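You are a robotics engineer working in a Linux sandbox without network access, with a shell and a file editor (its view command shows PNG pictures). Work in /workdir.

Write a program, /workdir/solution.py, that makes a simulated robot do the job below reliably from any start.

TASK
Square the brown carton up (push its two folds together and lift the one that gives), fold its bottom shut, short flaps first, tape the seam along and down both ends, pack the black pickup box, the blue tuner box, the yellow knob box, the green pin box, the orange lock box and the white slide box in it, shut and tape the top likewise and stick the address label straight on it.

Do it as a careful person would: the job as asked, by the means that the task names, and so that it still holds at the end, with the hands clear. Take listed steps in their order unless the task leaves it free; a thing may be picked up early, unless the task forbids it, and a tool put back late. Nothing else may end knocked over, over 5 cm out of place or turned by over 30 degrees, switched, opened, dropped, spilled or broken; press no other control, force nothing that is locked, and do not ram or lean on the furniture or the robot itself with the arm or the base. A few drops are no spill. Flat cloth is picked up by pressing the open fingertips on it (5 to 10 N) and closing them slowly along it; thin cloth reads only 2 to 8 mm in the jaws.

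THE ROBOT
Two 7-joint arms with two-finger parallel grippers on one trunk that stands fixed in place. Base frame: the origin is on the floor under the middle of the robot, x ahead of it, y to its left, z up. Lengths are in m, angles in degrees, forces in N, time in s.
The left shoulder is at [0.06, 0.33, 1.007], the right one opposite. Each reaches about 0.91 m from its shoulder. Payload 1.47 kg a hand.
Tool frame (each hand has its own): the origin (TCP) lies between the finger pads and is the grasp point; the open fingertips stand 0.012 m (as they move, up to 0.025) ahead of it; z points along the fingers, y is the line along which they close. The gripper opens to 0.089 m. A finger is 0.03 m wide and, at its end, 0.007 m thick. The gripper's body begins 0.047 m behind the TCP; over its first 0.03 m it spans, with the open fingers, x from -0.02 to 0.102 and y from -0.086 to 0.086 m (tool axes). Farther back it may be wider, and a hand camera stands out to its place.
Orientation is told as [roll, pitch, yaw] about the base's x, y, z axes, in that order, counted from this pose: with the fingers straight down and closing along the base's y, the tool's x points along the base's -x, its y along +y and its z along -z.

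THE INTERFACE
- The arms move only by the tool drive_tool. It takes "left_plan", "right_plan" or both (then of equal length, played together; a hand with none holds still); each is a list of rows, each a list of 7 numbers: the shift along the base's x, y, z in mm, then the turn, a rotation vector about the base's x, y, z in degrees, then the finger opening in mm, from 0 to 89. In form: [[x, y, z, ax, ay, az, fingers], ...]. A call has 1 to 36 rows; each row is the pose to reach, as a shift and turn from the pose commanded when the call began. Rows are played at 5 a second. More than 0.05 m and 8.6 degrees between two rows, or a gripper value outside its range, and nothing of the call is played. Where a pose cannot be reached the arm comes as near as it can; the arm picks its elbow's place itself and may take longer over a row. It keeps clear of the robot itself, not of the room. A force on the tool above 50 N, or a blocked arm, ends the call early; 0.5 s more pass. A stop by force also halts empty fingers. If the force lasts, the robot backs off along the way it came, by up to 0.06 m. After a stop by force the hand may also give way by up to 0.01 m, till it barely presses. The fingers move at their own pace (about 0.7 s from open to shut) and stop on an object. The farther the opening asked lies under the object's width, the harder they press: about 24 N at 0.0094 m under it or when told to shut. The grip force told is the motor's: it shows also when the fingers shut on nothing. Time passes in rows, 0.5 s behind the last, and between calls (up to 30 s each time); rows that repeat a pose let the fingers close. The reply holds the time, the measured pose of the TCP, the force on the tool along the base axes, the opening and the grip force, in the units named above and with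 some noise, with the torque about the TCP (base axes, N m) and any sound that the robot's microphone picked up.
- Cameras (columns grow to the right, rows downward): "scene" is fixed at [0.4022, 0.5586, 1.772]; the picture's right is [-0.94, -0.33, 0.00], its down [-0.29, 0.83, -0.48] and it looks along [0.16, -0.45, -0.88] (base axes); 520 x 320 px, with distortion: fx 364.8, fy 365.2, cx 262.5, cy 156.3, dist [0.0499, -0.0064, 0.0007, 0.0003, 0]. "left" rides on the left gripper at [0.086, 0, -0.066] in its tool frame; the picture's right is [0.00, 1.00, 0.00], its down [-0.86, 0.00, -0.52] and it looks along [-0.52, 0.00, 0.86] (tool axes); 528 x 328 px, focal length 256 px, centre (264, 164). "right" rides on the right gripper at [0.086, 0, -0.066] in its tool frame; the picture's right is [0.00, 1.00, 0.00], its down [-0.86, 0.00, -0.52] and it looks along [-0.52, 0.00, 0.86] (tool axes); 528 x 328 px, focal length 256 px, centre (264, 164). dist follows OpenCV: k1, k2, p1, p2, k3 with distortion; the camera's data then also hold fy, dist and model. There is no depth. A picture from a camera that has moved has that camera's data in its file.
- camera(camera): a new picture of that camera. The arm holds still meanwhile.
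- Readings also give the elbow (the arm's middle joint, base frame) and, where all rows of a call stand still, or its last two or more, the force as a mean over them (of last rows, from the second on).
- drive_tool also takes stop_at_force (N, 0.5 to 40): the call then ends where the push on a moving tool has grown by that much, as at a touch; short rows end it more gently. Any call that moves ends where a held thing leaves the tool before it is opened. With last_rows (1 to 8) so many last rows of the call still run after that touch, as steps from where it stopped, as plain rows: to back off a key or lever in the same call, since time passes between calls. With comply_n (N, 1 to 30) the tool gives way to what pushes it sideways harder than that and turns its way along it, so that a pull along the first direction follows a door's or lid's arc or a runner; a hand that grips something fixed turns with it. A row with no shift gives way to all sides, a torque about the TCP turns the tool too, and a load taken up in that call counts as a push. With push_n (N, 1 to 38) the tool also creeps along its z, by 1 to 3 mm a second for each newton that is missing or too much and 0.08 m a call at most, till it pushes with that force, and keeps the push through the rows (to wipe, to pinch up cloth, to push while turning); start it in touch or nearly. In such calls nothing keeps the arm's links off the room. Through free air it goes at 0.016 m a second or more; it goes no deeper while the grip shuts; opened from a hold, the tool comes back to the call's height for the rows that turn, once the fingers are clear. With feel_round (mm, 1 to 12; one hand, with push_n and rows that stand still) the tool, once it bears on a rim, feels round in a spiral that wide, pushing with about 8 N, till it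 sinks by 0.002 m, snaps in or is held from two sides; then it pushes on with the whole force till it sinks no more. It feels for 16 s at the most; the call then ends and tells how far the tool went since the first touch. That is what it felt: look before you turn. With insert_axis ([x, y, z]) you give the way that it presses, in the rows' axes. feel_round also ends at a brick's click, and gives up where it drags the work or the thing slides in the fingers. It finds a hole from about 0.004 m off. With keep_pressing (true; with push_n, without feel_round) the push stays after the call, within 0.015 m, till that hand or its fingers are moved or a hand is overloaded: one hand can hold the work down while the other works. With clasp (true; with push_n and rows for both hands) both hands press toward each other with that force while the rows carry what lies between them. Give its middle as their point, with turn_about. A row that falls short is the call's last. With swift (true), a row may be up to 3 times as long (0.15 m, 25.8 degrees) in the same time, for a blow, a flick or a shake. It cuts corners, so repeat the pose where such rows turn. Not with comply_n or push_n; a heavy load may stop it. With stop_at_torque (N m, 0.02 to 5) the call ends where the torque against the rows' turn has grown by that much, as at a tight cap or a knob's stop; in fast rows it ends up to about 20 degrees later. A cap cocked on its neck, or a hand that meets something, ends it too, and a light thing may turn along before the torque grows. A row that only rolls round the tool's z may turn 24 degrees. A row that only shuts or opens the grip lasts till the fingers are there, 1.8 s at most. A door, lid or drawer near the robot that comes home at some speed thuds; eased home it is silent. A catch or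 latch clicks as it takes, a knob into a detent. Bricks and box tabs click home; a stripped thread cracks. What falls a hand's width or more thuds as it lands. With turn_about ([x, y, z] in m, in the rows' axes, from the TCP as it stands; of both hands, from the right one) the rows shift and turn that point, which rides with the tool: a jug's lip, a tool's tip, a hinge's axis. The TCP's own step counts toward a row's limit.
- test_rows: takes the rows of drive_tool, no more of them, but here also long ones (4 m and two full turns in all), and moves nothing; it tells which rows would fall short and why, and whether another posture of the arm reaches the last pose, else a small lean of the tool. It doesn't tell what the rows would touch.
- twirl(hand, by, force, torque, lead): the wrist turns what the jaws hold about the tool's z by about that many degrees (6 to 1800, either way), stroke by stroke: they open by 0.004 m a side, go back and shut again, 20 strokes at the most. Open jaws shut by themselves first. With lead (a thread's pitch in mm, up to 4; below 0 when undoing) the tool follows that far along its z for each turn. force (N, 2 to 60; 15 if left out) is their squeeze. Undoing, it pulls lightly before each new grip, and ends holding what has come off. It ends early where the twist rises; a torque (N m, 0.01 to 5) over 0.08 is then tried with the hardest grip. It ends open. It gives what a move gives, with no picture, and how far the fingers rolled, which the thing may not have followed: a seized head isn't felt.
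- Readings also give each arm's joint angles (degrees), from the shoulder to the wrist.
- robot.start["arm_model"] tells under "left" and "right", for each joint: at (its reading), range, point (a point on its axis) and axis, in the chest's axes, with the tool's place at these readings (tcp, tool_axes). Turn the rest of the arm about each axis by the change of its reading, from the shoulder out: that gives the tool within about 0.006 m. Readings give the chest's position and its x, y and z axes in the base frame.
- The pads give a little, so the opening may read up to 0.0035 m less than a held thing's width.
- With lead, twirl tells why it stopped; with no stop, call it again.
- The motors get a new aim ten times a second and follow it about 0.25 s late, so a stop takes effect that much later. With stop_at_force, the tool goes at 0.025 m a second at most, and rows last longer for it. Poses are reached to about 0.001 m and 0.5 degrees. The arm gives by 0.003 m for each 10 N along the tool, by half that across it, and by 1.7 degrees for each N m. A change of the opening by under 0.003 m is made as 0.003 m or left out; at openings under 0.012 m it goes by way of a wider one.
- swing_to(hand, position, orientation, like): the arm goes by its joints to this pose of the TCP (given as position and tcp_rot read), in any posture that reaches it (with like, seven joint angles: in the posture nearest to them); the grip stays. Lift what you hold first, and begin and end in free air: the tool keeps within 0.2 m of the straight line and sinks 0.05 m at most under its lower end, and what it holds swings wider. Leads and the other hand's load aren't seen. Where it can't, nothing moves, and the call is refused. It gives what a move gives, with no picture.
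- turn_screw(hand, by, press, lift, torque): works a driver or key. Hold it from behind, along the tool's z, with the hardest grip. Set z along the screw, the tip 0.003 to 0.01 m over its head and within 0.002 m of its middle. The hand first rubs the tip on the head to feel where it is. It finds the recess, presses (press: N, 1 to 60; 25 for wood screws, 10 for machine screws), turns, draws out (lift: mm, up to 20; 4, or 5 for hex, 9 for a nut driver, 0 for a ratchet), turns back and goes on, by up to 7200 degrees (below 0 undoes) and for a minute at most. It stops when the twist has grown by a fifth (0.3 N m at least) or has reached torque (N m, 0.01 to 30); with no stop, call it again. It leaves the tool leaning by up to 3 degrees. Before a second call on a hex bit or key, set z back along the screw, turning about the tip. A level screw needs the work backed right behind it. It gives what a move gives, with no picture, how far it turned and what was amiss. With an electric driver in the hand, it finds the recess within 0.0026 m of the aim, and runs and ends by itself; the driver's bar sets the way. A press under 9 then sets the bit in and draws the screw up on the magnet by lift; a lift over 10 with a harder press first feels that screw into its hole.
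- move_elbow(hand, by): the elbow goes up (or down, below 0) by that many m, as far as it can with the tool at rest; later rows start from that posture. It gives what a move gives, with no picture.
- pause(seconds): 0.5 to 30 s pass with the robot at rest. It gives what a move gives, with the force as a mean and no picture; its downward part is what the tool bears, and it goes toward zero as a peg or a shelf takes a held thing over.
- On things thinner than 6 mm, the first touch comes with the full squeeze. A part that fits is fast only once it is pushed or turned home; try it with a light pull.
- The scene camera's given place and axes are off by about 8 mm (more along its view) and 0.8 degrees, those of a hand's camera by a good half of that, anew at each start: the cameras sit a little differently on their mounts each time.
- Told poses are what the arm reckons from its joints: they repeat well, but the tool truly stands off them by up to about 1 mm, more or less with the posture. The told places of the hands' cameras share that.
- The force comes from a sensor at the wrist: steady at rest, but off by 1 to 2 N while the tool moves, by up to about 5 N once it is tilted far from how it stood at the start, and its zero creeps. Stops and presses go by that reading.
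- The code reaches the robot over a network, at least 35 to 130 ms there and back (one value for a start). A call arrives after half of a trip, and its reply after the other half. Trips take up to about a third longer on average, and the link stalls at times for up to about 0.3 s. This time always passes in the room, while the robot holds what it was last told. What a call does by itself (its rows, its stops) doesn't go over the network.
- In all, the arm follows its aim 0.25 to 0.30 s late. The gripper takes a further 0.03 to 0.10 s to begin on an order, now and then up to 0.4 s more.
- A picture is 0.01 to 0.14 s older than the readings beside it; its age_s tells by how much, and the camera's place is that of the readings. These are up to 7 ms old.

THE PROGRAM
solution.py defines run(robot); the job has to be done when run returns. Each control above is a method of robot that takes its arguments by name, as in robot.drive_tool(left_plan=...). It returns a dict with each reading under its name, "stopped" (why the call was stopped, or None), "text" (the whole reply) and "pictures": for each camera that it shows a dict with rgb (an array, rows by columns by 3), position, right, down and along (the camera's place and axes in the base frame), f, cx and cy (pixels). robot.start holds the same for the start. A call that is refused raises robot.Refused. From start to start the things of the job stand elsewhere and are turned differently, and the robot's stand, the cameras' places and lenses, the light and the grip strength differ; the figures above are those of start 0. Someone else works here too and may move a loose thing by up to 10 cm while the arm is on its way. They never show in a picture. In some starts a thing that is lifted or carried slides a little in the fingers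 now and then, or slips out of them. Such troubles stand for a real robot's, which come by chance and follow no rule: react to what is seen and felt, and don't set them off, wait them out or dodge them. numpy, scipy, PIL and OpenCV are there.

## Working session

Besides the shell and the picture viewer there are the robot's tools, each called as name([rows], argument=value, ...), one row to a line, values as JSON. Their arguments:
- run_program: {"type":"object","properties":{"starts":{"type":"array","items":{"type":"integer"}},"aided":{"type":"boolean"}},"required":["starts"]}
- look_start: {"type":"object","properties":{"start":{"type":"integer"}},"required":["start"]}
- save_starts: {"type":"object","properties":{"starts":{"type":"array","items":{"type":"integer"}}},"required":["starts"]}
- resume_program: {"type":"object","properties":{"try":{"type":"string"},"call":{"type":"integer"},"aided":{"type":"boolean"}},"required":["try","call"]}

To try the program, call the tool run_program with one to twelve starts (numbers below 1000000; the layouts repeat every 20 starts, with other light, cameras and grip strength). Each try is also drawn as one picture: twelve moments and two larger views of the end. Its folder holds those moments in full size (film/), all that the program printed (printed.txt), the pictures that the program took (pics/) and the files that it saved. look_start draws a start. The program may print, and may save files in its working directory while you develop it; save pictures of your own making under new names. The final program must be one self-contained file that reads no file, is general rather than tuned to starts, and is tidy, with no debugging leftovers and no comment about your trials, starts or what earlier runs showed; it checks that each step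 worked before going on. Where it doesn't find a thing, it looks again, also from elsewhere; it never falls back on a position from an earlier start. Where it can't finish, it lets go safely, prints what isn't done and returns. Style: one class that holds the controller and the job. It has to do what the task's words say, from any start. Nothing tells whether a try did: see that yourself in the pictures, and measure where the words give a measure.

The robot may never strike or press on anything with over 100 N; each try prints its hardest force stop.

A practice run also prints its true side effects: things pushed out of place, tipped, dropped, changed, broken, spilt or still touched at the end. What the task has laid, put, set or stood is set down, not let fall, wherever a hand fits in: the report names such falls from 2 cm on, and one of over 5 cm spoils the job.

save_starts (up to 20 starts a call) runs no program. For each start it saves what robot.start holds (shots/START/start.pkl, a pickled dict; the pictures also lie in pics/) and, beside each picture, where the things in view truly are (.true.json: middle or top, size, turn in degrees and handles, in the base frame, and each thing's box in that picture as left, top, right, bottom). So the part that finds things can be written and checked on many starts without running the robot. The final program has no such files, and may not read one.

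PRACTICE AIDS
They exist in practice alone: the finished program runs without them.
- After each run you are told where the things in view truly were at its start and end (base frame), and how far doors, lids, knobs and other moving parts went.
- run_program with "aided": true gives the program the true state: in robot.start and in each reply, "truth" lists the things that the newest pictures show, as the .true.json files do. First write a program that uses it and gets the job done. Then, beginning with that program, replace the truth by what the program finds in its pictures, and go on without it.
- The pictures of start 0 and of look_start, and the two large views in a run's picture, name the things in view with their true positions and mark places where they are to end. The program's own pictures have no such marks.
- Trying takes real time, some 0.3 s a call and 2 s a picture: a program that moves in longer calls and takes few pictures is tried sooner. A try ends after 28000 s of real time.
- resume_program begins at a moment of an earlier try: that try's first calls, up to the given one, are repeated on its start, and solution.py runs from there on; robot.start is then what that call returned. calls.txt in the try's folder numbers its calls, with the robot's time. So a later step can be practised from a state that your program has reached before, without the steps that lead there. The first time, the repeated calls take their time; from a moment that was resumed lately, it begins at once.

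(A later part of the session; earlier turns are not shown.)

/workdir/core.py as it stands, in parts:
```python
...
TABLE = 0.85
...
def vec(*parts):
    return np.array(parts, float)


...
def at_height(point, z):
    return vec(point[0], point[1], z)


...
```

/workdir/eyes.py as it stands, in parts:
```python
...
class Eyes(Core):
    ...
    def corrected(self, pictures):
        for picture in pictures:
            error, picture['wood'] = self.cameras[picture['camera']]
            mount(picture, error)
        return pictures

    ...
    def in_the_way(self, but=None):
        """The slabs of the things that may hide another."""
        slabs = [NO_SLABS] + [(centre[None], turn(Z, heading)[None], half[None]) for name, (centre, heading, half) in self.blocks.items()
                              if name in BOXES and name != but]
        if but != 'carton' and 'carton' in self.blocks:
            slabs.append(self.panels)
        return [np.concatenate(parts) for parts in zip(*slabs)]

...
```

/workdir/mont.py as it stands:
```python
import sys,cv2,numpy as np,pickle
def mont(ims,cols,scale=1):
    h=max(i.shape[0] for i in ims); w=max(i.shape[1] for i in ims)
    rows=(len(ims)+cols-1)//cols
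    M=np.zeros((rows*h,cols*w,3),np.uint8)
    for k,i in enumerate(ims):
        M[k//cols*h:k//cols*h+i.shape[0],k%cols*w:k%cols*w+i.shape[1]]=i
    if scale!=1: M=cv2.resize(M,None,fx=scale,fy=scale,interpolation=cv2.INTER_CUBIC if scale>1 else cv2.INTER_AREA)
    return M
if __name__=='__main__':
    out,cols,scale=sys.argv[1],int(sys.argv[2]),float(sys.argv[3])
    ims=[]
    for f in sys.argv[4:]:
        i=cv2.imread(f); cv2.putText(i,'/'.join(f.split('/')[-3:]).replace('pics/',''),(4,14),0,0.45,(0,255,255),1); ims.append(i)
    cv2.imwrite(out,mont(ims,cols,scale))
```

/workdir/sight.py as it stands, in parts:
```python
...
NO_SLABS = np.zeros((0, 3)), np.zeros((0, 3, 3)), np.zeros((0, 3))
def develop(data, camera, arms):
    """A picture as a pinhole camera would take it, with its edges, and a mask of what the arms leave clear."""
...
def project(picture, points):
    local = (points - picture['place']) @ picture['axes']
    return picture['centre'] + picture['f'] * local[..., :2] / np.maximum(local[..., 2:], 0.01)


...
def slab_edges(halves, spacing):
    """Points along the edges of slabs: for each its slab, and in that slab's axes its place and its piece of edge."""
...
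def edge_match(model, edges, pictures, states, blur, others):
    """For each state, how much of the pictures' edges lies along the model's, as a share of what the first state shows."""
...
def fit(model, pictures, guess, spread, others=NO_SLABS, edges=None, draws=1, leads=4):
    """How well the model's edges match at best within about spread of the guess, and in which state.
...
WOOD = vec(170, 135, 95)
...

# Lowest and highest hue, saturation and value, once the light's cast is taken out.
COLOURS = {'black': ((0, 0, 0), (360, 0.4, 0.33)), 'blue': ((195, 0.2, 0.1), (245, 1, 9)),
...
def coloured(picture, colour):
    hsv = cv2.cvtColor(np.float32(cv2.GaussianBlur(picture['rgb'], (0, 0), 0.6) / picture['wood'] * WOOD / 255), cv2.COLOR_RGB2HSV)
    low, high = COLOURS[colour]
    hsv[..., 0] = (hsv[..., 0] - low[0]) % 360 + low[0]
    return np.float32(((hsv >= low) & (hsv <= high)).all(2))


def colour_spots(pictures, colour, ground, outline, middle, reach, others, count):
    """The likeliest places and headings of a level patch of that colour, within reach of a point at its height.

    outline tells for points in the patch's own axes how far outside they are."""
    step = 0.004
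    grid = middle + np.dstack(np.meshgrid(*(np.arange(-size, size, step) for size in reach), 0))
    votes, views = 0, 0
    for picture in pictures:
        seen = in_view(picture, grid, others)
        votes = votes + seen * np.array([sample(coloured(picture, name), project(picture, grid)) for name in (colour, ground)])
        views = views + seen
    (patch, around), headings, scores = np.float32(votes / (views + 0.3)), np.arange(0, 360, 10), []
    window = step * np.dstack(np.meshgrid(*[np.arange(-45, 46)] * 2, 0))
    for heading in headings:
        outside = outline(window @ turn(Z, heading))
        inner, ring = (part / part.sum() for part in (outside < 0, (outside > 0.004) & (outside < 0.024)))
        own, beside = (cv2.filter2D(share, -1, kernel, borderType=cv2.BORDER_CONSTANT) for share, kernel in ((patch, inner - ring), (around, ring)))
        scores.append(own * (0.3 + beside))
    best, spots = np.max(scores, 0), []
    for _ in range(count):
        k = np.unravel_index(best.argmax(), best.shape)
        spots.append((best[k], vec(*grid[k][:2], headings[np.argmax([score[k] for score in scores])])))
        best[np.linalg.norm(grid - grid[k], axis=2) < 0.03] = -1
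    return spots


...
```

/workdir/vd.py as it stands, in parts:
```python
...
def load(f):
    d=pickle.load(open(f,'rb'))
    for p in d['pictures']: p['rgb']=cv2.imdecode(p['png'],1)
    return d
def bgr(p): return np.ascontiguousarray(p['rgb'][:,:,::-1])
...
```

run_program(starts=[21,22,24,25,26,27,28,29], aided=true)

```text
start 21: the program ran to its end; ended at 70 s after 61 calls; force stops 0; side effects: none; picture: runs/088_start21/film.png
truly, at the start (base frame, m): brown carton middle [0.585, -0.18, 0.852], turned -55.0 degrees; black pickup box middle [0.667, 0.249, 0.866], turned -176.0 degrees; brown carton inside top [0.553, -0.203, 0.923], turned -55.0 degrees; blue tuner box middle [0.564, 0.252, 0.865], turned 126.0 degrees; yellow knob box middle [0.51, 0.008, 0.863], turned -25.0 degrees; green pin box middle [0.479, 0.237, 0.861], turned 81.0 degrees; orange lock box middle [0.631, 0.015, 0.863], turned -90.0 degrees; white slide box middle [0.594, 0.112, 0.865], turned 179.0 degrees; address label middle [0.77, -0.061, 0.932], turned -90.0 degrees; brown carton left bottom flap middle [0.502, -0.195, 0.858], turned to 0.0 degrees (shut 90.0, open 0.0); brown carton front bottom flap middle [0.518, -0.226, 0.852], turned to 0.0 degrees (shut 90.0, open 0.0); brown carton left wall middle [0.565, -0.151, 0.858], turned to 2.0 degrees (shut 90.0, open 0.0); brown carton left top flap middle [0.629, -0.107, 0.858], turned to 0.0 degrees (shut 90.0, open 0.0); brown carton back bottom flap middle [0.598, -0.342, 0.861], turned to 0.0 degrees (shut 90.0, open 0.0); brown carton front top flap middle [0.652, -0.134, 0.852], turned to 0.0 degrees (shut 90.0, open 0.0); brown carton back wall middle [0.665, -0.295, 0.861], turned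 to 178.0 degrees (shut 90.0, open 0.0)
truly, at the end (base frame, m): brown carton middle [0.585, -0.18, 0.852], turned -55.0 degrees; black pickup box middle [0.667, 0.249, 0.866], turned -176.0 degrees; brown carton inside top [0.553, -0.203, 0.923], turned -55.0 degrees; blue tuner box middle [0.564, 0.252, 0.865], turned 126.0 degrees; yellow knob box middle [0.51, 0.008, 0.863], turned -25.0 degrees; green pin box middle [0.479, 0.237, 0.861], turned 81.0 degrees; orange lock box middle [0.631, 0.015, 0.863], turned -90.0 degrees; white slide box middle [0.594, 0.112, 0.865], turned 179.0 degrees; address label middle [0.77, -0.061, 0.932], turned -90.0 degrees; brown carton back bottom flap middle [0.598, -0.342, 0.861], turned to 0.0 degrees (shut 90.0, open 0.0); red tape gun middle [0.659, -0.494, 0.879], turned 0.0 degrees; brown carton front bottom flap middle [0.518, -0.226, 0.852], turned to 0.0 degrees (shut 90.0, open 0.0); brown carton back wall middle [0.665, -0.295, 0.861], turned to 178.0 degrees (shut 90.0, open 0.0); brown carton left bottom flap middle [0.502, -0.195, 0.858], turned to 0.0 degrees (shut 90.0, open 0.0)
truly, parts that move: brown carton left bottom flap turns from 90 (shut) to 0 (open) degrees: 0 at the start, 0 to 0 on the way, 0 at the end; brown carton front bottom flap turns from 90 (shut) to 0 (open) degrees: 0 at the start, 0 to 0 on the way, 0 at the end; brown carton left wall turns from 90 (shut) to 0 (open) degrees: 2 at the start, 2 to 2 on the way, 2 at the end; brown carton left top flap turns from 90 (shut) to 0 (open) degrees: 0 at the start, 0 to 0 on the way, 0 at the end; brown carton back bottom flap turns from 90 (shut) to 0 (open) degrees: 0 at the start, 0 to 0 on the way, 0 at the end; brown carton front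 top flap turns from 90 (shut) to 0 (open) degrees: 0 at the start, 0 to 0 on the way, 0 at the end; brown carton back wall turns from 90 (shut) to 0 (open) degrees: 178 at the start, 178 to 178 on the way, 178 at the end
FAILED RuntimeError('the arms cannot reach the work') call 61 t=70 real 102 cpu 16

start 22: the program ran to its end; ended at 286 s after 179 calls; force stops 0; side effects: none; picture: runs/088_start22/film.png
truly, at the start (base frame, m): brown carton middle [0.555, -0.11, 0.852], turned -90.0 degrees; black pickup box middle [0.432, 0.101, 0.866], turned 80.0 degrees; brown carton inside top [0.515, -0.11, 0.923], turned -90.0 degrees; blue tuner box middle [0.474, 0.269, 0.865], turned 62.0 degrees; yellow knob box middle [0.548, 0.08, 0.863], turned -85.0 degrees; green pin box middle [0.623, 0.046, 0.861], turned -38.0 degrees; orange lock box middle [0.57, 0.286, 0.863], turned -17.0 degrees; white slide box middle [0.609, 0.193, 0.865], turned -66.0 degrees; address label middle [0.72, -0.011, 0.932], turned -90.0 degrees; brown carton left bottom flap middle [0.478, -0.075, 0.858], turned to 0.0 degrees (shut 90.0, open 0.0); brown carton front bottom flap middle [0.474, -0.11, 0.852], turned to 0.0 degrees (shut 90.0, open 0.0); brown carton back bottom flap middle [0.474, -0.25, 0.861], turned to 0.0 degrees (shut 90.0, open 0.0); brown carton left wall middle [0.555, -0.075, 0.858], turned to 2.0 degrees (shut 90.0, open 0.0); brown carton back wall middle [0.555, -0.25, 0.861], turned to 178.0 degrees (shut 90.0, open 0.0); brown carton left top flap middle [0.632, -0.075, 0.858], turned to 0.0 degrees (shut 90.0, open 0.0); brown carton front top flap middle [0.636, -0.11, 0.852], turned to 0.0 degrees (shut 90.0, open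 0.0)
truly, at the end (base frame, m): brown carton middle [0.464, -0.183, 0.966], turned -63.0 degrees; black pickup box middle [0.432, 0.101, 0.866], turned 80.0 degrees; brown carton inside top [0.528, -0.15, 1.006], turned -63.0 degrees; blue tuner box middle [0.474, 0.269, 0.865], turned 62.0 degrees; yellow knob box middle [0.548, 0.08, 0.863], turned -85.0 degrees; green pin box middle [0.623, 0.046, 0.861], turned -38.0 degrees; orange lock box middle [0.57, 0.286, 0.863], turned -17.0 degrees; white slide box middle [0.609, 0.193, 0.865], turned -66.0 degrees; address label middle [0.72, -0.011, 0.932], turned -90.0 degrees; brown carton left bottom flap middle [0.495, -0.088, 1.01], turned to 87.6 degrees (shut 90.0, open 0.0); brown carton front bottom flap middle [0.487, -0.171, 1.036], turned to 47.0 degrees (shut 90.0, open 0.0); brown carton left wall middle [0.479, -0.056, 0.966], turned to 89.5 degrees (shut 90.0, open 0.0); brown carton back bottom flap middle [0.569, -0.13, 1.036], turned to 47.1 degrees (shut 90.0, open 0.0); red tape gun middle [0.599, -0.483, 0.879], turned 5.0 degrees; brown carton back wall middle [0.592, -0.118, 0.966], turned to 90.5 degrees (shut 90.0, open 0.0); brown carton right bottom flap middle [0.561, -0.214, 1.01], turned to 87.2 degrees (shut 90.0, open 0.0)
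truly, parts that move: brown carton left bottom flap turns from 90 (shut) to 0 (open) degrees: 0 at the start, 0 to 145.4 on the way, 87.6 at the end; brown carton front bottom flap turns from 90 (shut) to 0 (open) degrees: 0 at the start, 0 to 85.1 on the way, 47 at the end; brown carton back bottom flap turns from 90 (shut) to 0 (open) degrees: 0 at the start, -2.3 to 85 on the way, 47.1 at the end; brown carton left wall turns from 90 (shut) to 0 (open) degrees: 2 at the start, 2 to 135 on the way, 89.5 at the end; brown carton back wall turns from 90 (shut) to 0 (open) degrees: 178 at the start, 45 to 178 on the way, 90.5 at the end; brown carton left top flap turns from 90 (shut) to 0 (open) degrees: 0 at the start, 0 to 0 on the way, 0 at the end; brown carton front top flap turns from 90 (shut) to 0 (open) degrees: 0 at the start, -0.2 to 1 on the way, -0.2 at the end; brown carton back top flap turns from 90 (shut) to 0 (open) degrees: 0 at the start, 0 to 0 on the way, 0 at the end
FAILED RuntimeError('the arms cannot reach the work') call 179 t=286 real 295 cpu 36

start 24: the program ran to its end; ended at 169 s after 103 calls; force stops 0; side effects: none; picture: runs/088_start24/film.png
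truly, at the start (base frame, m): brown carton middle [0.415, -0.218, 0.852], turned -70.0 degrees; black pickup box middle [0.377, 0.11, 0.866], turned 156.0 degrees; brown carton inside top [0.378, -0.232, 0.923], turned -70.0 degrees; blue tuner box middle [0.533, -0.01, 0.865], turned 62.0 degrees; yellow knob box middle [0.433, 0.01, 0.863], turned -52.0 degrees; green pin box middle [0.353, -0.003, 0.861], turned 13.0 degrees; orange lock box middle [0.408, 0.211, 0.863], turned -30.0 degrees; white slide box middle [0.505, 0.215, 0.865], turned 128.0 degrees; address label middle [0.62, -0.111, 0.932], turned -90.0 degrees; brown carton left bottom flap middle [0.33, -0.212, 0.858], turned to 0.0 degrees (shut 90.0, open 0.0); brown carton left wall middle [0.403, -0.185, 0.858], turned to 2.0 degrees (shut 90.0, open 0.0); brown carton front bottom flap middle [0.338, -0.247, 0.852], turned to 0.0 degrees (shut 90.0, open 0.0); brown carton left top flap middle [0.475, -0.159, 0.858], turned to 0.0 degrees (shut 90.0, open 0.0); brown carton front top flap middle [0.491, -0.19, 0.852], turned to 0.0 degrees (shut 90.0, open 0.0); brown carton back bottom flap middle [0.387, -0.378, 0.861], turned to 0.0 degrees (shut 90.0, open 0.0); brown carton back wall middle [0.463, -0.35, 0.861], turned to 178.0 degrees (shut 90.0, open 0.0)
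truly, at the end (base frame, m): brown carton middle [0.436, -0.225, 0.852], turned -60.0 degrees; black pickup box middle [0.377, 0.11, 0.866], turned 156.0 degrees; brown carton inside top [0.402, -0.244, 0.923], turned -60.0 degrees; blue tuner box middle [0.533, -0.01, 0.865], turned 62.0 degrees; yellow knob box middle [0.433, 0.01, 0.863], turned -52.0 degrees; green pin box middle [0.353, -0.003, 0.861], turned 13.0 degrees; orange lock box middle [0.408, 0.211, 0.863], turned -30.0 degrees; white slide box middle [0.505, 0.215, 0.865], turned 128.0 degrees; address label middle [0.62, -0.111, 0.932], turned -90.0 degrees; brown carton back bottom flap middle [0.426, -0.372, 0.921], turned to 1.6 degrees (shut 90.0, open 0.0); brown carton front bottom flap middle [0.365, -0.265, 0.852], turned to 0.9 degrees (shut 90.0, open 0.0); brown carton left bottom flap middle [0.347, -0.224, 0.889], turned to 0.0 degrees (shut 90.0, open 0.0); brown carton right bottom flap middle [0.451, -0.408, 0.885], turned to -0.3 degrees (shut 90.0, open 0.0); brown carton back wall middle [0.497, -0.331, 0.922], turned to 151.5 degrees (shut 90.0, open 0.0); brown carton left wall middle [0.414, -0.186, 0.889], turned to 28.5 degrees (shut 90.0, open 0.0); brown carton back top flap middle [0.568, -0.291, 0.922], turned to 0.0 degrees (shut 90.0, open 0.0)
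truly, parts that move: brown carton left bottom flap turns from 90 (shut) to 0 (open) degrees: 0 at the start, 0 to 0 on the way, 0 at the end; brown carton left wall turns from 90 (shut) to 0 (open) degrees: 2 at the start, 2 to 104.7 on the way, 28.5 at the end; brown carton front bottom flap turns from 90 (shut) to 0 (open) degrees: 0 at the start, 0 to 0.9 on the way, 0.9 at the end; brown carton left top flap turns from 90 (shut) to 0 (open) degrees: 0 at the start, 0 to 0 on the way, 0 at the end; brown carton front top flap turns from 90 (shut) to 0 (open) degrees: 0 at the start, 0 to 0 on the way, 0 at the end; brown carton back bottom flap turns from 90 (shut) to 0 (open) degrees: 0 at the start, 0 to 1.7 on the way, 1.6 at the end; brown carton back wall turns from 90 (shut) to 0 (open) degrees: 178 at the start, 75.3 to 178 on the way, 151.5 at the end; brown carton back top flap turns from 90 (shut) to 0 (open) degrees: 0 at the start, 0 to 0 on the way, 0 at the end
FAILED RuntimeError('the flap is not between the fingers 0.0') call 103 t=169 real 189 cpu 28

start 25: the program ran to its end; ended at 69 s after 61 calls; force stops 0; side effects: none; picture: runs/088_start25/film.png
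truly, at the start (base frame, m): brown carton middle [0.655, -0.18, 0.852], turned -87.0 degrees; black pickup box middle [0.542, 0.05, 0.866], turned 59.0 degrees; brown carton inside top [0.616, -0.182, 0.923], turned -87.0 degrees; blue tuner box middle [0.637, 0.062, 0.865], turned -174.0 degrees; yellow knob box middle [0.587, 0.297, 0.863], turned -94.0 degrees; green pin box middle [0.573, 0.145, 0.861], turned -95.0 degrees; orange lock box middle [0.731, 0.108, 0.863], turned -165.0 degrees; white slide box middle [0.682, 0.242, 0.865], turned -88.0 degrees; address label middle [0.82, -0.061, 0.932], turned -90.0 degrees; brown carton left bottom flap middle [0.576, -0.149, 0.858], turned to 0.0 degrees (shut 90.0, open 0.0); brown carton front bottom flap middle [0.574, -0.184, 0.852], turned to 0.0 degrees (shut 90.0, open 0.0); brown carton left wall middle [0.653, -0.145, 0.858], turned to 2.0 degrees (shut 90.0, open 0.0); brown carton back bottom flap middle [0.582, -0.324, 0.861], turned to 0.0 degrees (shut 90.0, open 0.0); brown carton right bottom flap middle [0.588, -0.359, 0.854], turned to -0.0 degrees (shut 90.0, open 0.0); brown carton back wall middle [0.663, -0.319, 0.861], turned to 178.0 degrees (shut 90.0, open 0.0)
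truly, at the end (base frame, m): brown carton middle [0.655, -0.18, 0.852], turned -87.0 degrees; black pickup box middle [0.542, 0.05, 0.866], turned 59.0 degrees; brown carton inside top [0.616, -0.182, 0.923], turned -87.0 degrees; blue tuner box middle [0.637, 0.062, 0.865], turned -174.0 degrees; yellow knob box middle [0.587, 0.297, 0.863], turned -94.0 degrees; green pin box middle [0.573, 0.145, 0.861], turned -95.0 degrees; orange lock box middle [0.731, 0.108, 0.863], turned -165.0 degrees; white slide box middle [0.682, 0.242, 0.865], turned -88.0 degrees; address label middle [0.82, -0.061, 0.932], turned -90.0 degrees; brown carton back bottom flap middle [0.582, -0.324, 0.861], turned to 0.0 degrees (shut 90.0, open 0.0); red tape gun middle [0.704, -0.495, 0.879], turned 10.0 degrees; brown carton back wall middle [0.663, -0.319, 0.861], turned to 178.0 degrees (shut 90.0, open 0.0)
truly, parts that move: brown carton left bottom flap turns from 90 (shut) to 0 (open) degrees: 0 at the start, 0 to 0 on the way, 0 at the end; brown carton front bottom flap turns from 90 (shut) to 0 (open) degrees: 0 at the start, 0 to 0 on the way, 0 at the end; brown carton left wall turns from 90 (shut) to 0 (open) degrees: 2 at the start, 2 to 2 on the way, 2 at the end; brown carton back bottom flap turns from 90 (shut) to 0 (open) degrees: 0 at the start, 0 to 0 on the way, 0 at the end; brown carton right bottom flap turns from 90 (shut) to 0 (open) degrees: -0 at the start, -0 to -0 on the way, -0 at the end; brown carton back wall turns from 90 (shut) to 0 (open) degrees: 178 at the start, 178 to 178 on the way, 178 at the end; brown carton left top flap turns from 90 (shut) to 0 (open) degrees: 0 at the start, 0 to 0 on the way, 0 at the end
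FAILED RuntimeError('the arms cannot reach the work') call 61 t=69 real 108 cpu 21

start 26: the program ran to its end; ended at 118 s after 72 calls; force stops 1, the hardest at 50 N; side effects: sh gun is still touched; picture: runs/088_start26/film.png
truly, at the start (base frame, m): brown carton middle [0.654, -0.138, 0.852], turned -74.0 degrees; black pickup box middle [0.561, 0.086, 0.866], turned -176.0 degrees; brown carton inside top [0.616, -0.148, 0.923], turned -74.0 degrees; blue tuner box middle [0.557, 0.181, 0.865], turned -108.0 degrees; yellow knob box middle [0.646, 0.101, 0.863], turned -80.0 degrees; green pin box middle [0.658, 0.183, 0.861], turned -140.0 degrees; orange lock box middle [0.737, 0.167, 0.863], turned 102.0 degrees; white slide box middle [0.643, 0.296, 0.865], turned 61.0 degrees; address label middle [0.82, -0.011, 0.932], turned -90.0 degrees; brown carton left bottom flap middle [0.57, -0.125, 0.858], turned to 0.0 degrees (shut 90.0, open 0.0); brown carton front bottom flap middle [0.576, -0.16, 0.852], turned to 0.0 degrees (shut 90.0, open 0.0); brown carton back bottom flap middle [0.614, -0.294, 0.861], turned to 0.0 degrees (shut 90.0, open 0.0); brown carton left wall middle [0.645, -0.104, 0.858], turned to 2.0 degrees (shut 90.0, open 0.0)
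truly, at the end (base frame, m): brown carton middle [0.654, -0.138, 0.852], turned -74.0 degrees; black pickup box middle [0.561, 0.086, 0.866], turned -176.0 degrees; brown carton inside top [0.616, -0.148, 0.923], turned -74.0 degrees; blue tuner box middle [0.557, 0.181, 0.865], turned -108.0 degrees; yellow knob box middle [0.646, 0.101, 0.863], turned -80.0 degrees; green pin box middle [0.658, 0.183, 0.861], turned -140.0 degrees; orange lock box middle [0.737, 0.167, 0.863], turned 102.0 degrees; white slide box middle [0.643, 0.296, 0.865], turned 61.0 degrees; address label middle [0.82, -0.011, 0.932], turned -90.0 degrees; red tape gun middle [0.701, -0.476, 0.882], turned 1.0 degrees; brown carton left wall middle [0.645, -0.104, 0.858], turned to 2.0 degrees (shut 90.0, open 0.0); brown carton left bottom flap middle [0.57, -0.125, 0.858], turned to 0.0 degrees (shut 90.0, open 0.0); brown carton left top flap middle [0.719, -0.083, 0.858], turned to 0.0 degrees (shut 90.0, open 0.0); brown carton back wall middle [0.693, -0.272, 0.861], turned to 178.0 degrees (shut 90.0, open 0.0); brown carton front bottom flap middle [0.576, -0.16, 0.852], turned to 0.0 degrees (shut 90.0, open 0.0); brown carton back bottom flap middle [0.614, -0.294, 0.861], turned to 0.0 degrees (shut 90.0, open 0.0)
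truly, parts that move: brown carton left bottom flap turns from 90 (shut) to 0 (open) degrees: 0 at the start, 0 to 0 on the way, 0 at the end; brown carton front bottom flap turns from 90 (shut) to 0 (open) degrees: 0 at the start, 0 to 0 on the way, 0 at the end; brown carton back bottom flap turns from 90 (shut) to 0 (open) degrees: 0 at the start, 0 to 0 on the way, 0 at the end; brown carton left wall turns from 90 (shut) to 0 (open) degrees: 2 at the start, 2 to 2 on the way, 2 at the end; brown carton back wall turns from 90 (shut) to 0 (open) degrees: 178 at the start, 178 to 178 on the way, 178 at the end; brown carton left top flap turns from 90 (shut) to 0 (open) degrees: 0 at the start, 0 to 0 on the way, 0 at the end; brown carton front top flap turns from 90 (shut) to 0 (open) degrees: 0 at the start, 0 to 0 on the way, 0 at the end; brown carton back top flap turns from 90 (shut) to 0 (open) degrees: 0 at the start, 0 to 0 on the way, 0 at the end
FAILED RuntimeError('a move ended early (stopped in row 3 (right hand): the force on the tool passed its limit at 50 N (the readings are from after the stop); the commanded pose is now the measured one)') call 72 t=118 real 147 cpu 27

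start 27: the program ran to its end; ended at 315 s after 189 calls; force stops 0; side effects: none; picture: runs/088_start27/film.png
truly, at the start (base frame, m): brown carton middle [0.395, -0.191, 0.852], turned -87.0 degrees; black pickup box middle [0.423, 0.243, 0.866], turned 18.0 degrees; brown carton inside top [0.356, -0.193, 0.923], turned -87.0 degrees; blue tuner box middle [0.434, 0.005, 0.865], turned -100.0 degrees; yellow knob box middle [0.523, 0.013, 0.863], turned -83.0 degrees; green pin box middle [0.455, 0.174, 0.861], turned -3.0 degrees; orange lock box middle [0.391, 0.111, 0.863], turned 15.0 degrees; white slide box middle [0.536, 0.144, 0.865], turned 0.0 degrees; address label middle [0.62, -0.061, 0.932], turned -90.0 degrees; brown carton left bottom flap middle [0.316, -0.159, 0.858], turned to 0.0 degrees (shut 90.0, open 0.0); brown carton left wall middle [0.394, -0.156, 0.858], turned to 2.0 degrees (shut 90.0, open 0.0); brown carton front bottom flap middle [0.314, -0.195, 0.852], turned to 0.0 degrees (shut 90.0, open 0.0); brown carton left top flap middle [0.471, -0.152, 0.858], turned to 0.0 degrees (shut 90.0, open 0.0); brown carton front top flap middle [0.477, -0.187, 0.852], turned to 0.0 degrees (shut 90.0, open 0.0); brown carton back bottom flap middle [0.321, -0.334, 0.861], turned to 0.0 degrees (shut 90.0, open 0.0); brown carton back wall middle [0.402, -0.33, 0.861], turned to 178.0 degrees (shut 90.0, open 0.0)
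truly, at the end (base frame, m): brown carton middle [0.388, -0.223, 0.966], turned -71.0 degrees; black pickup box middle [0.423, 0.243, 0.866], turned 18.0 degrees; brown carton inside top [0.456, -0.199, 1.006], turned -71.0 degrees; blue tuner box middle [0.434, 0.005, 0.865], turned -100.0 degrees; yellow knob box middle [0.523, 0.013, 0.863], turned -83.0 degrees; green pin box middle [0.455, 0.174, 0.861], turned -3.0 degrees; orange lock box middle [0.391, 0.111, 0.863], turned 15.0 degrees; white slide box middle [0.536, 0.144, 0.865], turned 0.0 degrees; address label middle [0.62, -0.061, 0.932], turned -90.0 degrees; red tape gun middle [0.541, -0.504, 0.879], turned 4.0 degrees; brown carton left bottom flap middle [0.432, -0.133, 1.009], turned to 88.2 degrees (shut 90.0, open 0.0); brown carton right wall middle [0.492, -0.3, 0.966], turned to 89.6 degrees (shut 90.0, open 0.0); brown carton front bottom flap middle [0.413, -0.214, 1.036], turned to 48.3 degrees (shut 90.0, open 0.0); brown carton right top flap middle [0.491, -0.3, 0.889], turned to -0.0 degrees (shut 90.0, open 0.0); brown carton left wall middle [0.42, -0.099, 0.966], turned to 89.6 degrees (shut 90.0, open 0.0); brown carton back bottom flap middle [0.499, -0.185, 1.036], turned to 47.3 degrees (shut 90.0, open 0.0)
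truly, parts that move: brown carton left bottom flap turns from 90 (shut) to 0 (open) degrees: 0 at the start, 0 to 146.3 on the way, 88.2 at the end; brown carton left wall turns from 90 (shut) to 0 (open) degrees: 2 at the start, 2 to 135 on the way, 89.6 at the end; brown carton front bottom flap turns from 90 (shut) to 0 (open) degrees: 0 at the start, 0 to 86.9 on the way, 48.3 at the end; brown carton left top flap turns from 90 (shut) to 0 (open) degrees: 0 at the start, 0 to 0.6 on the way, 0.6 at the end; brown carton front top flap turns from 90 (shut) to 0 (open) degrees: 0 at the start, 0 to 1.1 on the way, 0.5 at the end; brown carton back bottom flap turns from 90 (shut) to 0 (open) degrees: 0 at the start, -2.5 to 85.4 on the way, 47.3 at the end; brown carton back wall turns from 90 (shut) to 0 (open) degrees: 178 at the start, 45 to 178 on the way, 90.4 at the end; brown carton back top flap turns from 90 (shut) to 0 (open) degrees: 0 at the start, 0 to 0 on the way, 0 at the end
FAILED RuntimeError('the tape gun is not where it was') call 189 t=315 real 303 cpu 36

start 28: the program ran to its end; ended at 475 s after 302 calls; force stops 0; side effects: none; picture: runs/088_start28/film.png
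truly, at the start (base frame, m): brown carton middle [0.576, -0.131, 0.852], turned -90.0 degrees; black pickup box middle [0.505, 0.079, 0.866], turned -92.0 degrees; brown carton inside top [0.537, -0.131, 0.923], turned -90.0 degrees; blue tuner box middle [0.518, 0.194, 0.865], turned -97.0 degrees; yellow knob box middle [0.589, 0.029, 0.863], turned -43.0 degrees; green pin box middle [0.673, 0.103, 0.861], turned 124.0 degrees; orange lock box middle [0.634, 0.27, 0.863], turned -63.0 degrees; white slide box middle [0.676, 0.19, 0.865], turned 35.0 degrees; address label middle [0.77, -0.011, 0.932], turned -90.0 degrees; brown carton front bottom flap middle [0.495, -0.131, 0.852], turned to 0.0 degrees (shut 90.0, open 0.0); brown carton left bottom flap middle [0.499, -0.096, 0.858], turned to 0.0 degrees (shut 90.0, open 0.0); brown carton back bottom flap middle [0.496, -0.271, 0.861], turned to 0.0 degrees (shut 90.0, open 0.0); brown carton right bottom flap middle [0.5, -0.306, 0.854], turned to -0.0 degrees (shut 90.0, open 0.0); brown carton left wall middle [0.576, -0.096, 0.858], turned to 2.0 degrees (shut 90.0, open 0.0); brown carton back wall middle [0.577, -0.271, 0.861], turned to 178.0 degrees (shut 90.0, open 0.0); brown carton right wall middle [0.577, -0.306, 0.854], turned to 2.0 degrees (shut 90.0, open 0.0)
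truly, at the end (base frame, m): brown carton middle [0.502, -0.18, 0.966], turned -58.0 degrees; black pickup box middle [0.505, 0.079, 0.866], turned -92.0 degrees; brown carton inside top [0.563, -0.142, 1.006], turned -58.0 degrees; blue tuner box middle [0.518, 0.194, 0.865], turned -97.0 degrees; yellow knob box middle [0.589, 0.029, 0.863], turned -43.0 degrees; green pin box middle [0.673, 0.103, 0.861], turned 124.0 degrees; orange lock box middle [0.634, 0.27, 0.863], turned -63.0 degrees; white slide box middle [0.676, 0.19, 0.865], turned 35.0 degrees; address label middle [0.77, -0.011, 0.932], turned -90.0 degrees; brown carton left bottom flap middle [0.525, -0.083, 1.009], turned to 89.6 degrees (shut 90.0, open 0.0); brown carton left wall middle [0.507, -0.053, 0.966], turned to 89.1 degrees (shut 90.0, open 0.0); brown carton front bottom flap middle [0.532, -0.161, 1.013], turned to 88.1 degrees (shut 90.0, open 0.0); brown carton right bottom flap middle [0.602, -0.203, 1.006], turned to 94.1 degrees (shut 90.0, open 0.0); brown carton back bottom flap middle [0.595, -0.125, 1.013], turned to 88.3 degrees (shut 90.0, open 0.0); brown carton left top flap middle [0.507, -0.052, 0.889], turned to -0.4 degrees (shut 90.0, open 0.0); brown carton right wall middle [0.621, -0.233, 0.966], turned to 89.1 degrees (shut 90.0, open 0.0)
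truly, parts that move: brown carton front bottom flap turns from 90 (shut) to 0 (open) degrees: 0 at the start, 0 to 88.2 on the way, 88.1 at the end; brown carton left bottom flap turns from 90 (shut) to 0 (open) degrees: 0 at the start, -0.1 to 134.5 on the way, 89.6 at the end; brown carton back bottom flap turns from 90 (shut) to 0 (open) degrees: 0 at the start, -2.4 to 88.4 on the way, 88.3 at the end; brown carton right bottom flap turns from 90 (shut) to 0 (open) degrees: -0 at the start, -0 to 156 on the way, 94.1 at the end; brown carton left wall turns from 90 (shut) to 0 (open) degrees: 2 at the start, 2 to 135 on the way, 89.1 at the end; brown carton back wall turns from 90 (shut) to 0 (open) degrees: 178 at the start, 45 to 178 on the way, 90.9 at the end; brown carton right wall turns from 90 (shut) to 0 (open) degrees: 2 at the start, 2 to 135 on the way, 89.1 at the end; brown carton back top flap turns from 90 (shut) to 0 (open) degrees: 0 at the start, 0 to 0 on the way, 0 at the end
FAILED RuntimeError('the arms found no way to the work') call 297 t=474 real 429 cpu 38

start 29: the program ran to its end; ended at 302 s after 187 calls; force stops 0; side effects: none; picture: runs/088_start29/film.png
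truly, at the start (base frame, m): brown carton middle [0.618, -0.158, 0.852], turned -90.0 degrees; black pickup box middle [0.546, 0.061, 0.866], turned -93.0 degrees; brown carton inside top [0.578, -0.158, 0.923], turned -90.0 degrees; blue tuner box middle [0.625, 0.209, 0.865], turned -146.0 degrees; yellow knob box middle [0.64, 0.074, 0.863], turned 94.0 degrees; green pin box middle [0.737, 0.097, 0.861], turned -69.0 degrees; orange lock box middle [0.737, -0.005, 0.863], turned 79.0 degrees; white slide box middle [0.744, 0.24, 0.865], turned 62.0 degrees; address label middle [0.82, -0.061, 0.932], turned -90.0 degrees; brown carton left bottom flap middle [0.541, -0.122, 0.858], turned to 0.0 degrees (shut 90.0, open 0.0); brown carton front bottom flap middle [0.537, -0.157, 0.852], turned to 0.0 degrees (shut 90.0, open 0.0); brown carton back bottom flap middle [0.535, -0.297, 0.861], turned to 0.0 degrees (shut 90.0, open 0.0); brown carton left wall middle [0.618, -0.123, 0.858], turned to 2.0 degrees (shut 90.0, open 0.0); brown carton back wall middle [0.617, -0.298, 0.861], turned to 178.0 degrees (shut 90.0, open 0.0)
truly, at the end (base frame, m): brown carton middle [0.536, -0.232, 0.966], turned -56.0 degrees; black pickup box middle [0.546, 0.061, 0.866], turned -93.0 degrees; brown carton inside top [0.596, -0.192, 1.006], turned -56.0 degrees; blue tuner box middle [0.625, 0.209, 0.865], turned -146.0 degrees; yellow knob box middle [0.64, 0.074, 0.863], turned 94.0 degrees; green pin box middle [0.737, 0.097, 0.861], turned -69.0 degrees; orange lock box middle [0.737, -0.005, 0.863], turned 79.0 degrees; white slide box middle [0.744, 0.24, 0.865], turned 62.0 degrees; address label middle [0.82, -0.061, 0.932], turned -90.0 degrees; red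 tape gun middle [0.744, -0.482, 0.879], turned 13.0 degrees; brown carton left bottom flap middle [0.556, -0.133, 1.01], turned to 86.5 degrees (shut 90.0, open 0.0); brown carton right wall middle [0.656, -0.28, 0.966], turned to 90.0 degrees (shut 90.0, open 0.0); brown carton left wall middle [0.536, -0.103, 0.966], turned to 90.0 degrees (shut 90.0, open 0.0); brown carton front bottom flap middle [0.558, -0.217, 1.036], turned to 47.8 degrees (shut 90.0, open 0.0); brown carton back bottom flap middle [0.634, -0.166, 1.037], turned to 46.9 degrees (shut 90.0, open 0.0); brown carton right top flap middle [0.656, -0.281, 0.889], turned to -0.0 degrees (shut 90.0, open 0.0)
truly, parts that move: brown carton left bottom flap turns from 90 (shut) to 0 (open) degrees: 0 at the start, 0 to 137.8 on the way, 86.5 at the end; brown carton front bottom flap turns from 90 (shut) to 0 (open) degrees: 0 at the start, 0 to 86.5 on the way, 47.8 at the end; brown carton back bottom flap turns from 90 (shut) to 0 (open) degrees: 0 at the start, -2.1 to 84.9 on the way, 46.9 at the end; brown carton left wall turns from 90 (shut) to 0 (open) degrees: 2 at the start, 2 to 135 on the way, 90 at the end; brown carton back wall turns from 90 (shut) to 0 (open) degrees: 178 at the start, 45 to 178 on the way, 90 at the end; brown carton left top flap turns from 90 (shut) to 0 (open) degrees: 0 at the start, 0 to 0 on the way, -0 at the end; brown carton front top flap turns from 90 (shut) to 0 (open) degrees: 0 at the start, -0.5 to 0.8 on the way, -0.5 at the end; brown carton back top flap turns from 90 (shut) to 0 (open) degrees: 0 at the start, 0 to 1.1 on the way, 1.1 at the end
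FAILED RuntimeError('the tape gun is not where it was') call 187 t=302 real 284 cpu 34
```

```bash
cd /workdir; for n in 21 22 24 25 26 27 28 29; do echo "== $n"; grep -v '^  File\|^    [a-z~^]\|^Traceback\|^RuntimeError\|d1 box\|^     *[~^]' runs/088_start$n/log.txt | grep -v 'carton \[0.[34][0-9] 1. *\] .*err' | cut -c1-250; done | grep -v '^    *\(return\|self\|raise\)'; grep -h 'd1 box' runs/088*/log.txt | awk '{print $(NF-0)}' | head -0; grep -h BAD.*d1.box runs/088*/log.txt | head
```

```text
== 21
#61 t=70  d1 label [0.63 0.69] err [-2.  -0.1 -0.4] 0.0 at [ 0.768 -0.061] 0
#61 t=70  d1 gun [0.56 0.71] err [-1.   1.9  0. ] -0.1 at [ 0.658 -0.492] -0
   look: [(25, 65, 180), (0, 80, -90)] cost 63.9 L 30.9 R 32.4 gap 25
       l: strain 0.2@0.0/1 q=[32, 9, -15, 82, 3, 87, 150] short 0 bench -11@0.0 | r: strain 0.3@0.0/1 q=[11, 41, 32, 44, 4, 91, -96] short 0 bench -12@0.0
#61 t=70 FAILED RuntimeError('the arms cannot reach the work')
== 22
#62 t=71  d1 label [0.64 0.73] err [ 1.   0.2 -0.4] -0.3 at [ 0.721 -0.011] -0
#62 t=71  d1 gun [0.72 0.74] err [-0.8  1.   0. ] -0.0 at [ 0.598 -0.482] 5
   square squeeze 24 push 32 -> 31 shrink 3.1
#174 t=280  d6 carton [0.52 1.  ] [ 530 -150  -63   89   85   86   45   48] err [ 2  1  0  0 -3 -1 -2  1] 
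#179 t=286 BAD d7 gun [0.34 0.43] err [23.8 48.2  0. ] -92.5 at [ 0.623 -0.435] -87
   take_gun: [0] cost 180.0 L 0.0 R 180.0 gap 172
       r: strain 0.1@1.0/2 q=[-21, 29, 36, 105, -61, 76, 130] short 0 flaps -45@1.0
#179 t=286 FAILED RuntimeError('the arms cannot reach the work')
== 24
#60 t=72  d1 label [0.85 0.75] err [-1.1 -0.5 -0.4] -0.1 at [ 0.619 -0.112] -0
#60 t=72  d1 gun [0.71 0.77] err [-0.4  1.5  0. ] 0.2 at [ 0.49  -0.582] 3
   square squeeze 19 push 34 -> 32 shrink 3.6
#103 t=169 FAILED RuntimeError('the flap is not between the fingers 0.0')
== 25
#61 t=69  d1 label [0.62 0.54] err [-1.2  1.5 -0.4] 0.2 at [ 0.819 -0.059] 0
#61 t=69  d1 gun [0.54 0.67] err [0.2 3.9 0. ] 0.0 at [ 0.704 -0.491] 10
   look: [(25, 65, 180), (0, 80, 0)] cost 89.1 L 31.0 R 57.4 gap 24
       l: strain 0.2@0.0/1 q=[24, 20, -10, 67, 4, 91, 150] short 0 bench -11@0.0 | r: strain 0.0@0.0/1 q=[-27, 19, 73, 98, -29, 44, 18] short 0 bench -20@0.0
#61 t=69 FAILED RuntimeError('the arms cannot reach the work')
== 26
#54 t=66  d1 label [0.75 0.63] err [-2.2  1.3 -0.4] -0.1 at [ 0.818 -0.01 ] -0
#54 t=66  d1 gun [0.59 0.67] err [-1.1  2.7  0. ] 0.1 at [ 0.7  -0.47] 1
   square_up: [(-0.01, 0.0), (-0.01, 0.0)] cost 12.4 L 0.5 R 11.9 gap 128
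       l: strain 0.1@5.0/8 q=[-34, 53, 67, 116, -8, 9, -59] short 0 black 12@4.0 | r: strain 0.0@5.0/8 q=[-10, 33, 28, 68, -15, 82, -90] short 0 roll -2@1.0
   !! a move ended early (stopped in row 3 (right hand): the force on the tool passed its limit at 50 N (the readings are from after the stop); the commanded pose is now the measured one) q [8.0, 42.0, 36.0, 73.0, -23.0, 71.0, -30.0] [-21.0, 50.0, 25
   text: ['stops so far: 1, the hardest at 50 N', 'stopped in row 3 (right hand): the force on the tool passed its limit at 50 N (the readings are from after the stop); the commanded pose is now the measured one']
#72 t=118 FAILED RuntimeError('a move ended early (stopped in row 3 (right hand): the force on the tool passed its limit at 50 N (the readings are from after the stop); the commanded pose is now the measured one)')
== 27
#61 t=72  d1 label [0.78 0.75] err [ 1.3 -0.3 -0.4] -0.3 at [ 0.621 -0.061] -0
#61 t=72  d1 gun [0.69 0.73] err [0.6 0.6 0. ] -0.4 at [ 0.542 -0.503] 4
#61 t=72  d1 carton [0.4 1. ] [ 402 -259  -87    3    0    1   -1   -3] err [ 3  1  0  1  0  1 -1 -3] 
   square squeeze 18 push 36 -> 33 shrink 3.6
#182 t=306  d7 gun [0.45 0.72] err [ 0.8 -0.1  0. ] -0.5 at [ 0.542 -0.504] 4
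#189 t=315 BAD d8 gun [0.34 0.51] err [54.1 44.6  0. ] -135.2 at [ 0.595 -0.459] -131
#189 t=315 FAILED RuntimeError('the tape gun is not where it was')
== 28
#62 t=72  d1 label [0.57 0.73] err [ 0.5  0.8 -0.4] -0.1 at [ 0.771 -0.01 ] -0
#62 t=72  d1 gun [0.6  0.77] err [-1.  -0.8  0. ] 0.6 at [ 0.653 -0.478] -0
   square squeeze 23 push 31 -> 31 shrink 3.1
#179 t=297  d7 gun [0.55 0.7 ] err [-1.3  0.3  0. ] 0.4 at [ 0.653 -0.477] -1
#189 t=311  d8 gun [0.32 0.64] err [-1.5  0.5  0. ] 0.9 at [ 0.652 -0.477] -0
#193 t=318  d9 seat [0.66] [ 0.6 -0.4 -0.1 -0. ] w 21.9 err [ 0.1 -0.4 -2.6]
#203 t=331  d10 seat [0.5] [ 0.8 -0.3 -4.3 -3.4] w 21.9 err [ 1.1 -1.8 -4.2]
[123,18 d12 4N*] [123,42 d13 5N*] [78,64 d3 7N*] [54,64 d3 7N*] [30,64 d3 7N*] #238 t=384  d11 seat [0.78] [-0.4 -1.  -1.3 -1.2] w 21.9 err [ 1.1 -2.3 -2. ]
[19,64 d8 6N*] [-6,64 d8 5N*] [-32,64 d8 5N*] [-58,64 d8 6N*] [-83,64 d8 6N*] [-109,64 d8 6N*] [-123,16 d8 5N*] [-123,-6 d9 5N*]    text: ['heard: snap']
   refused left [-29. -79.  69. 142.  49.  22. 120.] it found no way there; nothing moved
   refused left [-38. -78.  91. 140.  58.   8. 126.] it found no way there; nothing moved
   refused left [-37. -73.  61. 140.  37.  14. 105.] it found no way there; nothing moved
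   posture asked [ -21. -105.   43.  170.   48.   35.  134.] got [ 27. -48.  30. 151. 115. -51.  57.]
   posture asked [-29. -92.  67. 155.  53.  22. 130.] got [-19. -35.  74. 136. 112. -44.  55.]
   refused left [-38. -78.  91. 140.  58.   8. 126.] it found no way there; nothing moved
   posture asked [-15. -56.  73. 145.  90. -14. 107.] got [-18. -59.  73. 140. 112. -11.  85.]
   refused left [-38. -78.  91. 140.  58.   8. 126.] it found no way there; nothing moved
#297 t=474 FAILED RuntimeError('the arms found no way to the work')
== 29
#62 t=72  d1 label [0.61 0.72] err [-2.   0.1 -0.4] 0.3 at [ 0.818 -0.061] 0
#62 t=72  d1 gun [0.54 0.71] err [-1.1  3.   0. ] 0.4 at [ 0.743 -0.479] 13
   square squeeze 29 push 33 -> 33 shrink 3.1
#132 t=209  d4 carton [0.4 1. ] [ 597 -195  -57   93    2   -2    1   -2] err [ 0  1  0  1  2 -2  0 -1] 
#181 t=294  d7 gun [0.5  0.69]  at [ 0.744 -0.481] 13
#187 t=302 BAD d8 gun [0.34 0.49] err [47.1 53.3  0. ] -137.1 at [ 0.791 -0.429] -124
#187 t=302 FAILED RuntimeError('the tape gun is not where it was')
#61 t=70 BAD d1 box black [0.26 0.12] NONE 
#61 t=69 BAD d1 box orange [0.52 0.26] NONE 
```

```bash
cd /workdir; cat >> vd.py <<'E'
def dump(f):
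    """Pictures and infos of a shadow dump, and an Eyes in the state it had."""
    from job import Job
    d=load(f); s=Job.__new__(Job); s.cameras=d['cameras']
    P=s.corrected([develop(p,p['camera'],p['arms']) for p in d['pictures']])
    for p,q in zip(P,d['pictures']): p['truth']=q['truth']
    return P,d['infos'],s
def restore(s,i):
    s.blocks=dict(i['blocks']); s.panels=i['panels']; s.state=i['state']; s.lying,s.taped=i.get('lying'),i.get('taped'); return s
def crop(p,point,r=.06,size=120,mask=None):
    u=project(p,point); k=p['f']*r/np.linalg.norm(point-p['place']); M=np.float32([[size/2/k,0,size/2-u[0]*size/2/k],[0,size/2/k,size/2-u[1]*size/2/k]])
    im=bgr(p).copy()
    if mask is not None: im[mask>0]=(255,0,255)
    im[~p['clear']]//=2
    return cv2.warpAffine(im,M,(size,size),flags=cv2.INTER_CUBIC)
E
cat > t1.py <<'E'
from vd import *
ims=[]
for r,name in (('21','black'),('25','orange')):
    P,I,s=dump(f'runs/088_start{r}/look001.pkl'); i=[i for i in I if i.get('name')==name][0]
    ims+=[crop(p,i['true'][0],size=100) for p in P]+[crop(p,i['true'][0],size=100,mask=coloured(p,name)) for p in P]
a=mont(ims,11); ims=[]
for f in ('22/look007','27/look008','29/look008'):
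    P,I,s=dump(f'runs/088_start{f}.pkl'); p=P[0]; im=bgr(p).copy(); im[coloured(p,'red')>0]=(255,0,255); im[~p['clear']]//=2; ims.append(cv2.resize(im,(366,227)))
b=mont(ims,3); cv2.imwrite('v/a.png',np.vstack([a[:,:1098],b]))
E
python t1.py
```

```text
(no output)
```

View /workdir/v/a.png

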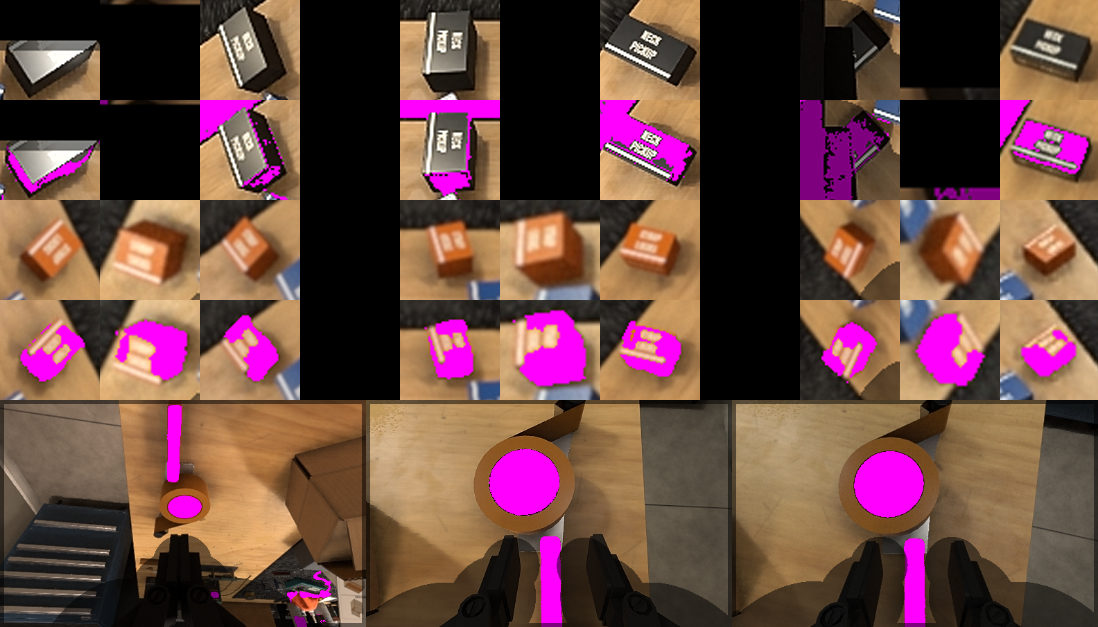

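```bash
cd /workdir; python - <<'E'
s=open('sight.py').read()
a=s.index('# Lowest and highest hue'); b=s.index('def colour_spots')
s=s[:a]+'''# Ranges of hue, saturation and value, once the light's cast is taken out. Glossy black may shine grey.
COLOURS = {'black': [((0, 0, 0), (360, 1, 0.13)), ((0, 0, 0), (360, 0.4, 0.33)), ((0, 0, 0), (360, 0.16, 0.55))],
           'blue': [((195, 0.2, 0.1), (245, 1, 9))], 'yellow': [((40, 0.42, 0.25), (60, 1, 9))],
           'green': [((95, 0.18, 0.1), (175, 1, 9))], 'orange': [((10, 0.5, 0.25), (27, 1, 9))],
           'white': [((0, 0, 0.45), (360, 0.22, 9))], 'red': [((0, 0.35, 0.15), (10, 1, 9)), ((340, 0.35, 0.15), (360, 1, 9))],
           'wood': [((24, 0.25, 0.2), (42, 0.65, 9))]}


def coloured(picture, colour):
    hsv = cv2.cvtColor(np.float32(cv2.GaussianBlur(picture['rgb'], (0, 0), 0.6) / picture['wood'] * WOOD / 255), cv2.COLOR_RGB2HSV)
    return np.float32(np.any([((hsv >= low) & (hsv <= high)).all(2) for low, high in COLOURS[colour]], 0))


'''+s[b:]
open('sight.py','w').write(s)
E
cat > t2.py <<'E'
from vd import *; from eyes import *; import functools
from multiprocessing import Pool
def one(f):
    P,I,s=dump(f); L=I[0]['true'][0]; out=[]
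    from dev import BOXNAMES
    T={}
    for p in P: T.update(p['truth'])
    for name in BOXES:
        half=vec(*BOXES[name][0])/2; t=vec(*T[BOXNAMES[name]]['centre']); row=[]
        for sh,spot in colour_spots(P,name,'wood',functools.partial(outside_rectangle,half=half),at_height(L+vec(-.17,.17,0),TABLE+2*half[2]),(.19,.33),NO_SLABS,4):
            m=functools.partial(rigid_slabs,[0*Z],[half]); ma,st=fit(m,P,vec(*spot,TABLE+half[2]),vec(.012,.012,20,0),leads=2)
            row.append((math.dist(st[:2],t[:2])<.008,sh,ma,edge_match(m,slab_edges([half],half.max()/7),P,st[None],1.2,NO_SLABS)[0]))
        out.append((name,f,row))
    return out
with Pool(2) as p: R=sum(p.map(one,sorted(glob.glob('runs/088*/look001.pkl'))),[])
for name in BOXES:
    tr=np.array([max([r[1:] for r in row if r[0]] or [(0,0,0)]) for n,f,row in R if n==name]); fa=np.array([r[1:] for n,f,row in R if n==name for r in row if not r[0]])
    print(name,'true min',tr.min(0).round(2),'med',np.median(tr,0).round(2),'| false max',fa.max(0).round(2),'prod',(tr[:,0]*tr[:,2]).min().round(3),(fa[:,0]*fa[:,2]).max().round(3))
P,I,s=dump('runs/088_start22/look007.pkl'); i=I[0]; restore(s,i); print(i['true'])
for Q in (P,P[:1]): print([(round(a,2),b.round(3)) for a,b in colour_spots(Q,'red','wood',gun_outline,at_height(i['args'][0],.901),i['args'][1],s.in_the_way(),5)])
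cv2.imwrite('v/a.png',bgr(P[1]))
E
python t2.py
```

```text
black true min [0. 0. 0.] med [0.66 0.47 0.55] | false max [0.42 0.3  0.34] prod 0.0 0.119
blue true min [0.53 0.46 0.6 ] med [0.72 0.57 0.67] | false max [0.46 0.32 0.38] prod 0.361 0.171
yellow true min [0.66 0.47 0.55] med [0.79 0.53 0.59] | false max [0.29 0.26 0.3 ] prod 0.401 0.074
green true min [0.5  0.45 0.53] med [0.6  0.5  0.56] | false max [0.25 0.28 0.32] prod 0.27 0.082
orange true min [0.29 0.39 0.47] med [0.49 0.51 0.55] | false max [0.52 0.23 0.29] prod 0.138 0.147
white true min [0.81 0.49 0.51] med [1.08 0.54 0.59] | false max [0.48 0.42 0.48] prod 0.435 0.215
(array([ 0.599, -0.483,  0.879]), 5.0)
[(np.float32(0.36), array([  0.66,  -0.44, 220.  ])), (np.float32(0.34), array([  0.624,  -0.436, 280.   ])), (np.float32(0.33), array([  0.676,  -0.468, 170.   ])), (np.float32(0.33), array([ 0.6  , -0.484,  0.   ])), (np.float32(0.28), array([  0.596,  -0.452, 320.   ]))]
[(np.float32(0.39), array([ 0.604, -0.476, 10.   ])), (np.float32(0.34), array([  0.636,  -0.432, 260.   ])), (np.float32(0.33), array([  0.664,  -0.444, 210.   ])), (np.float32(0.32), array([  0.608,  -0.444, 310.   ])), (np.float32(0.31), array([  0.672,  -0.488, 140.   ]))]
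```

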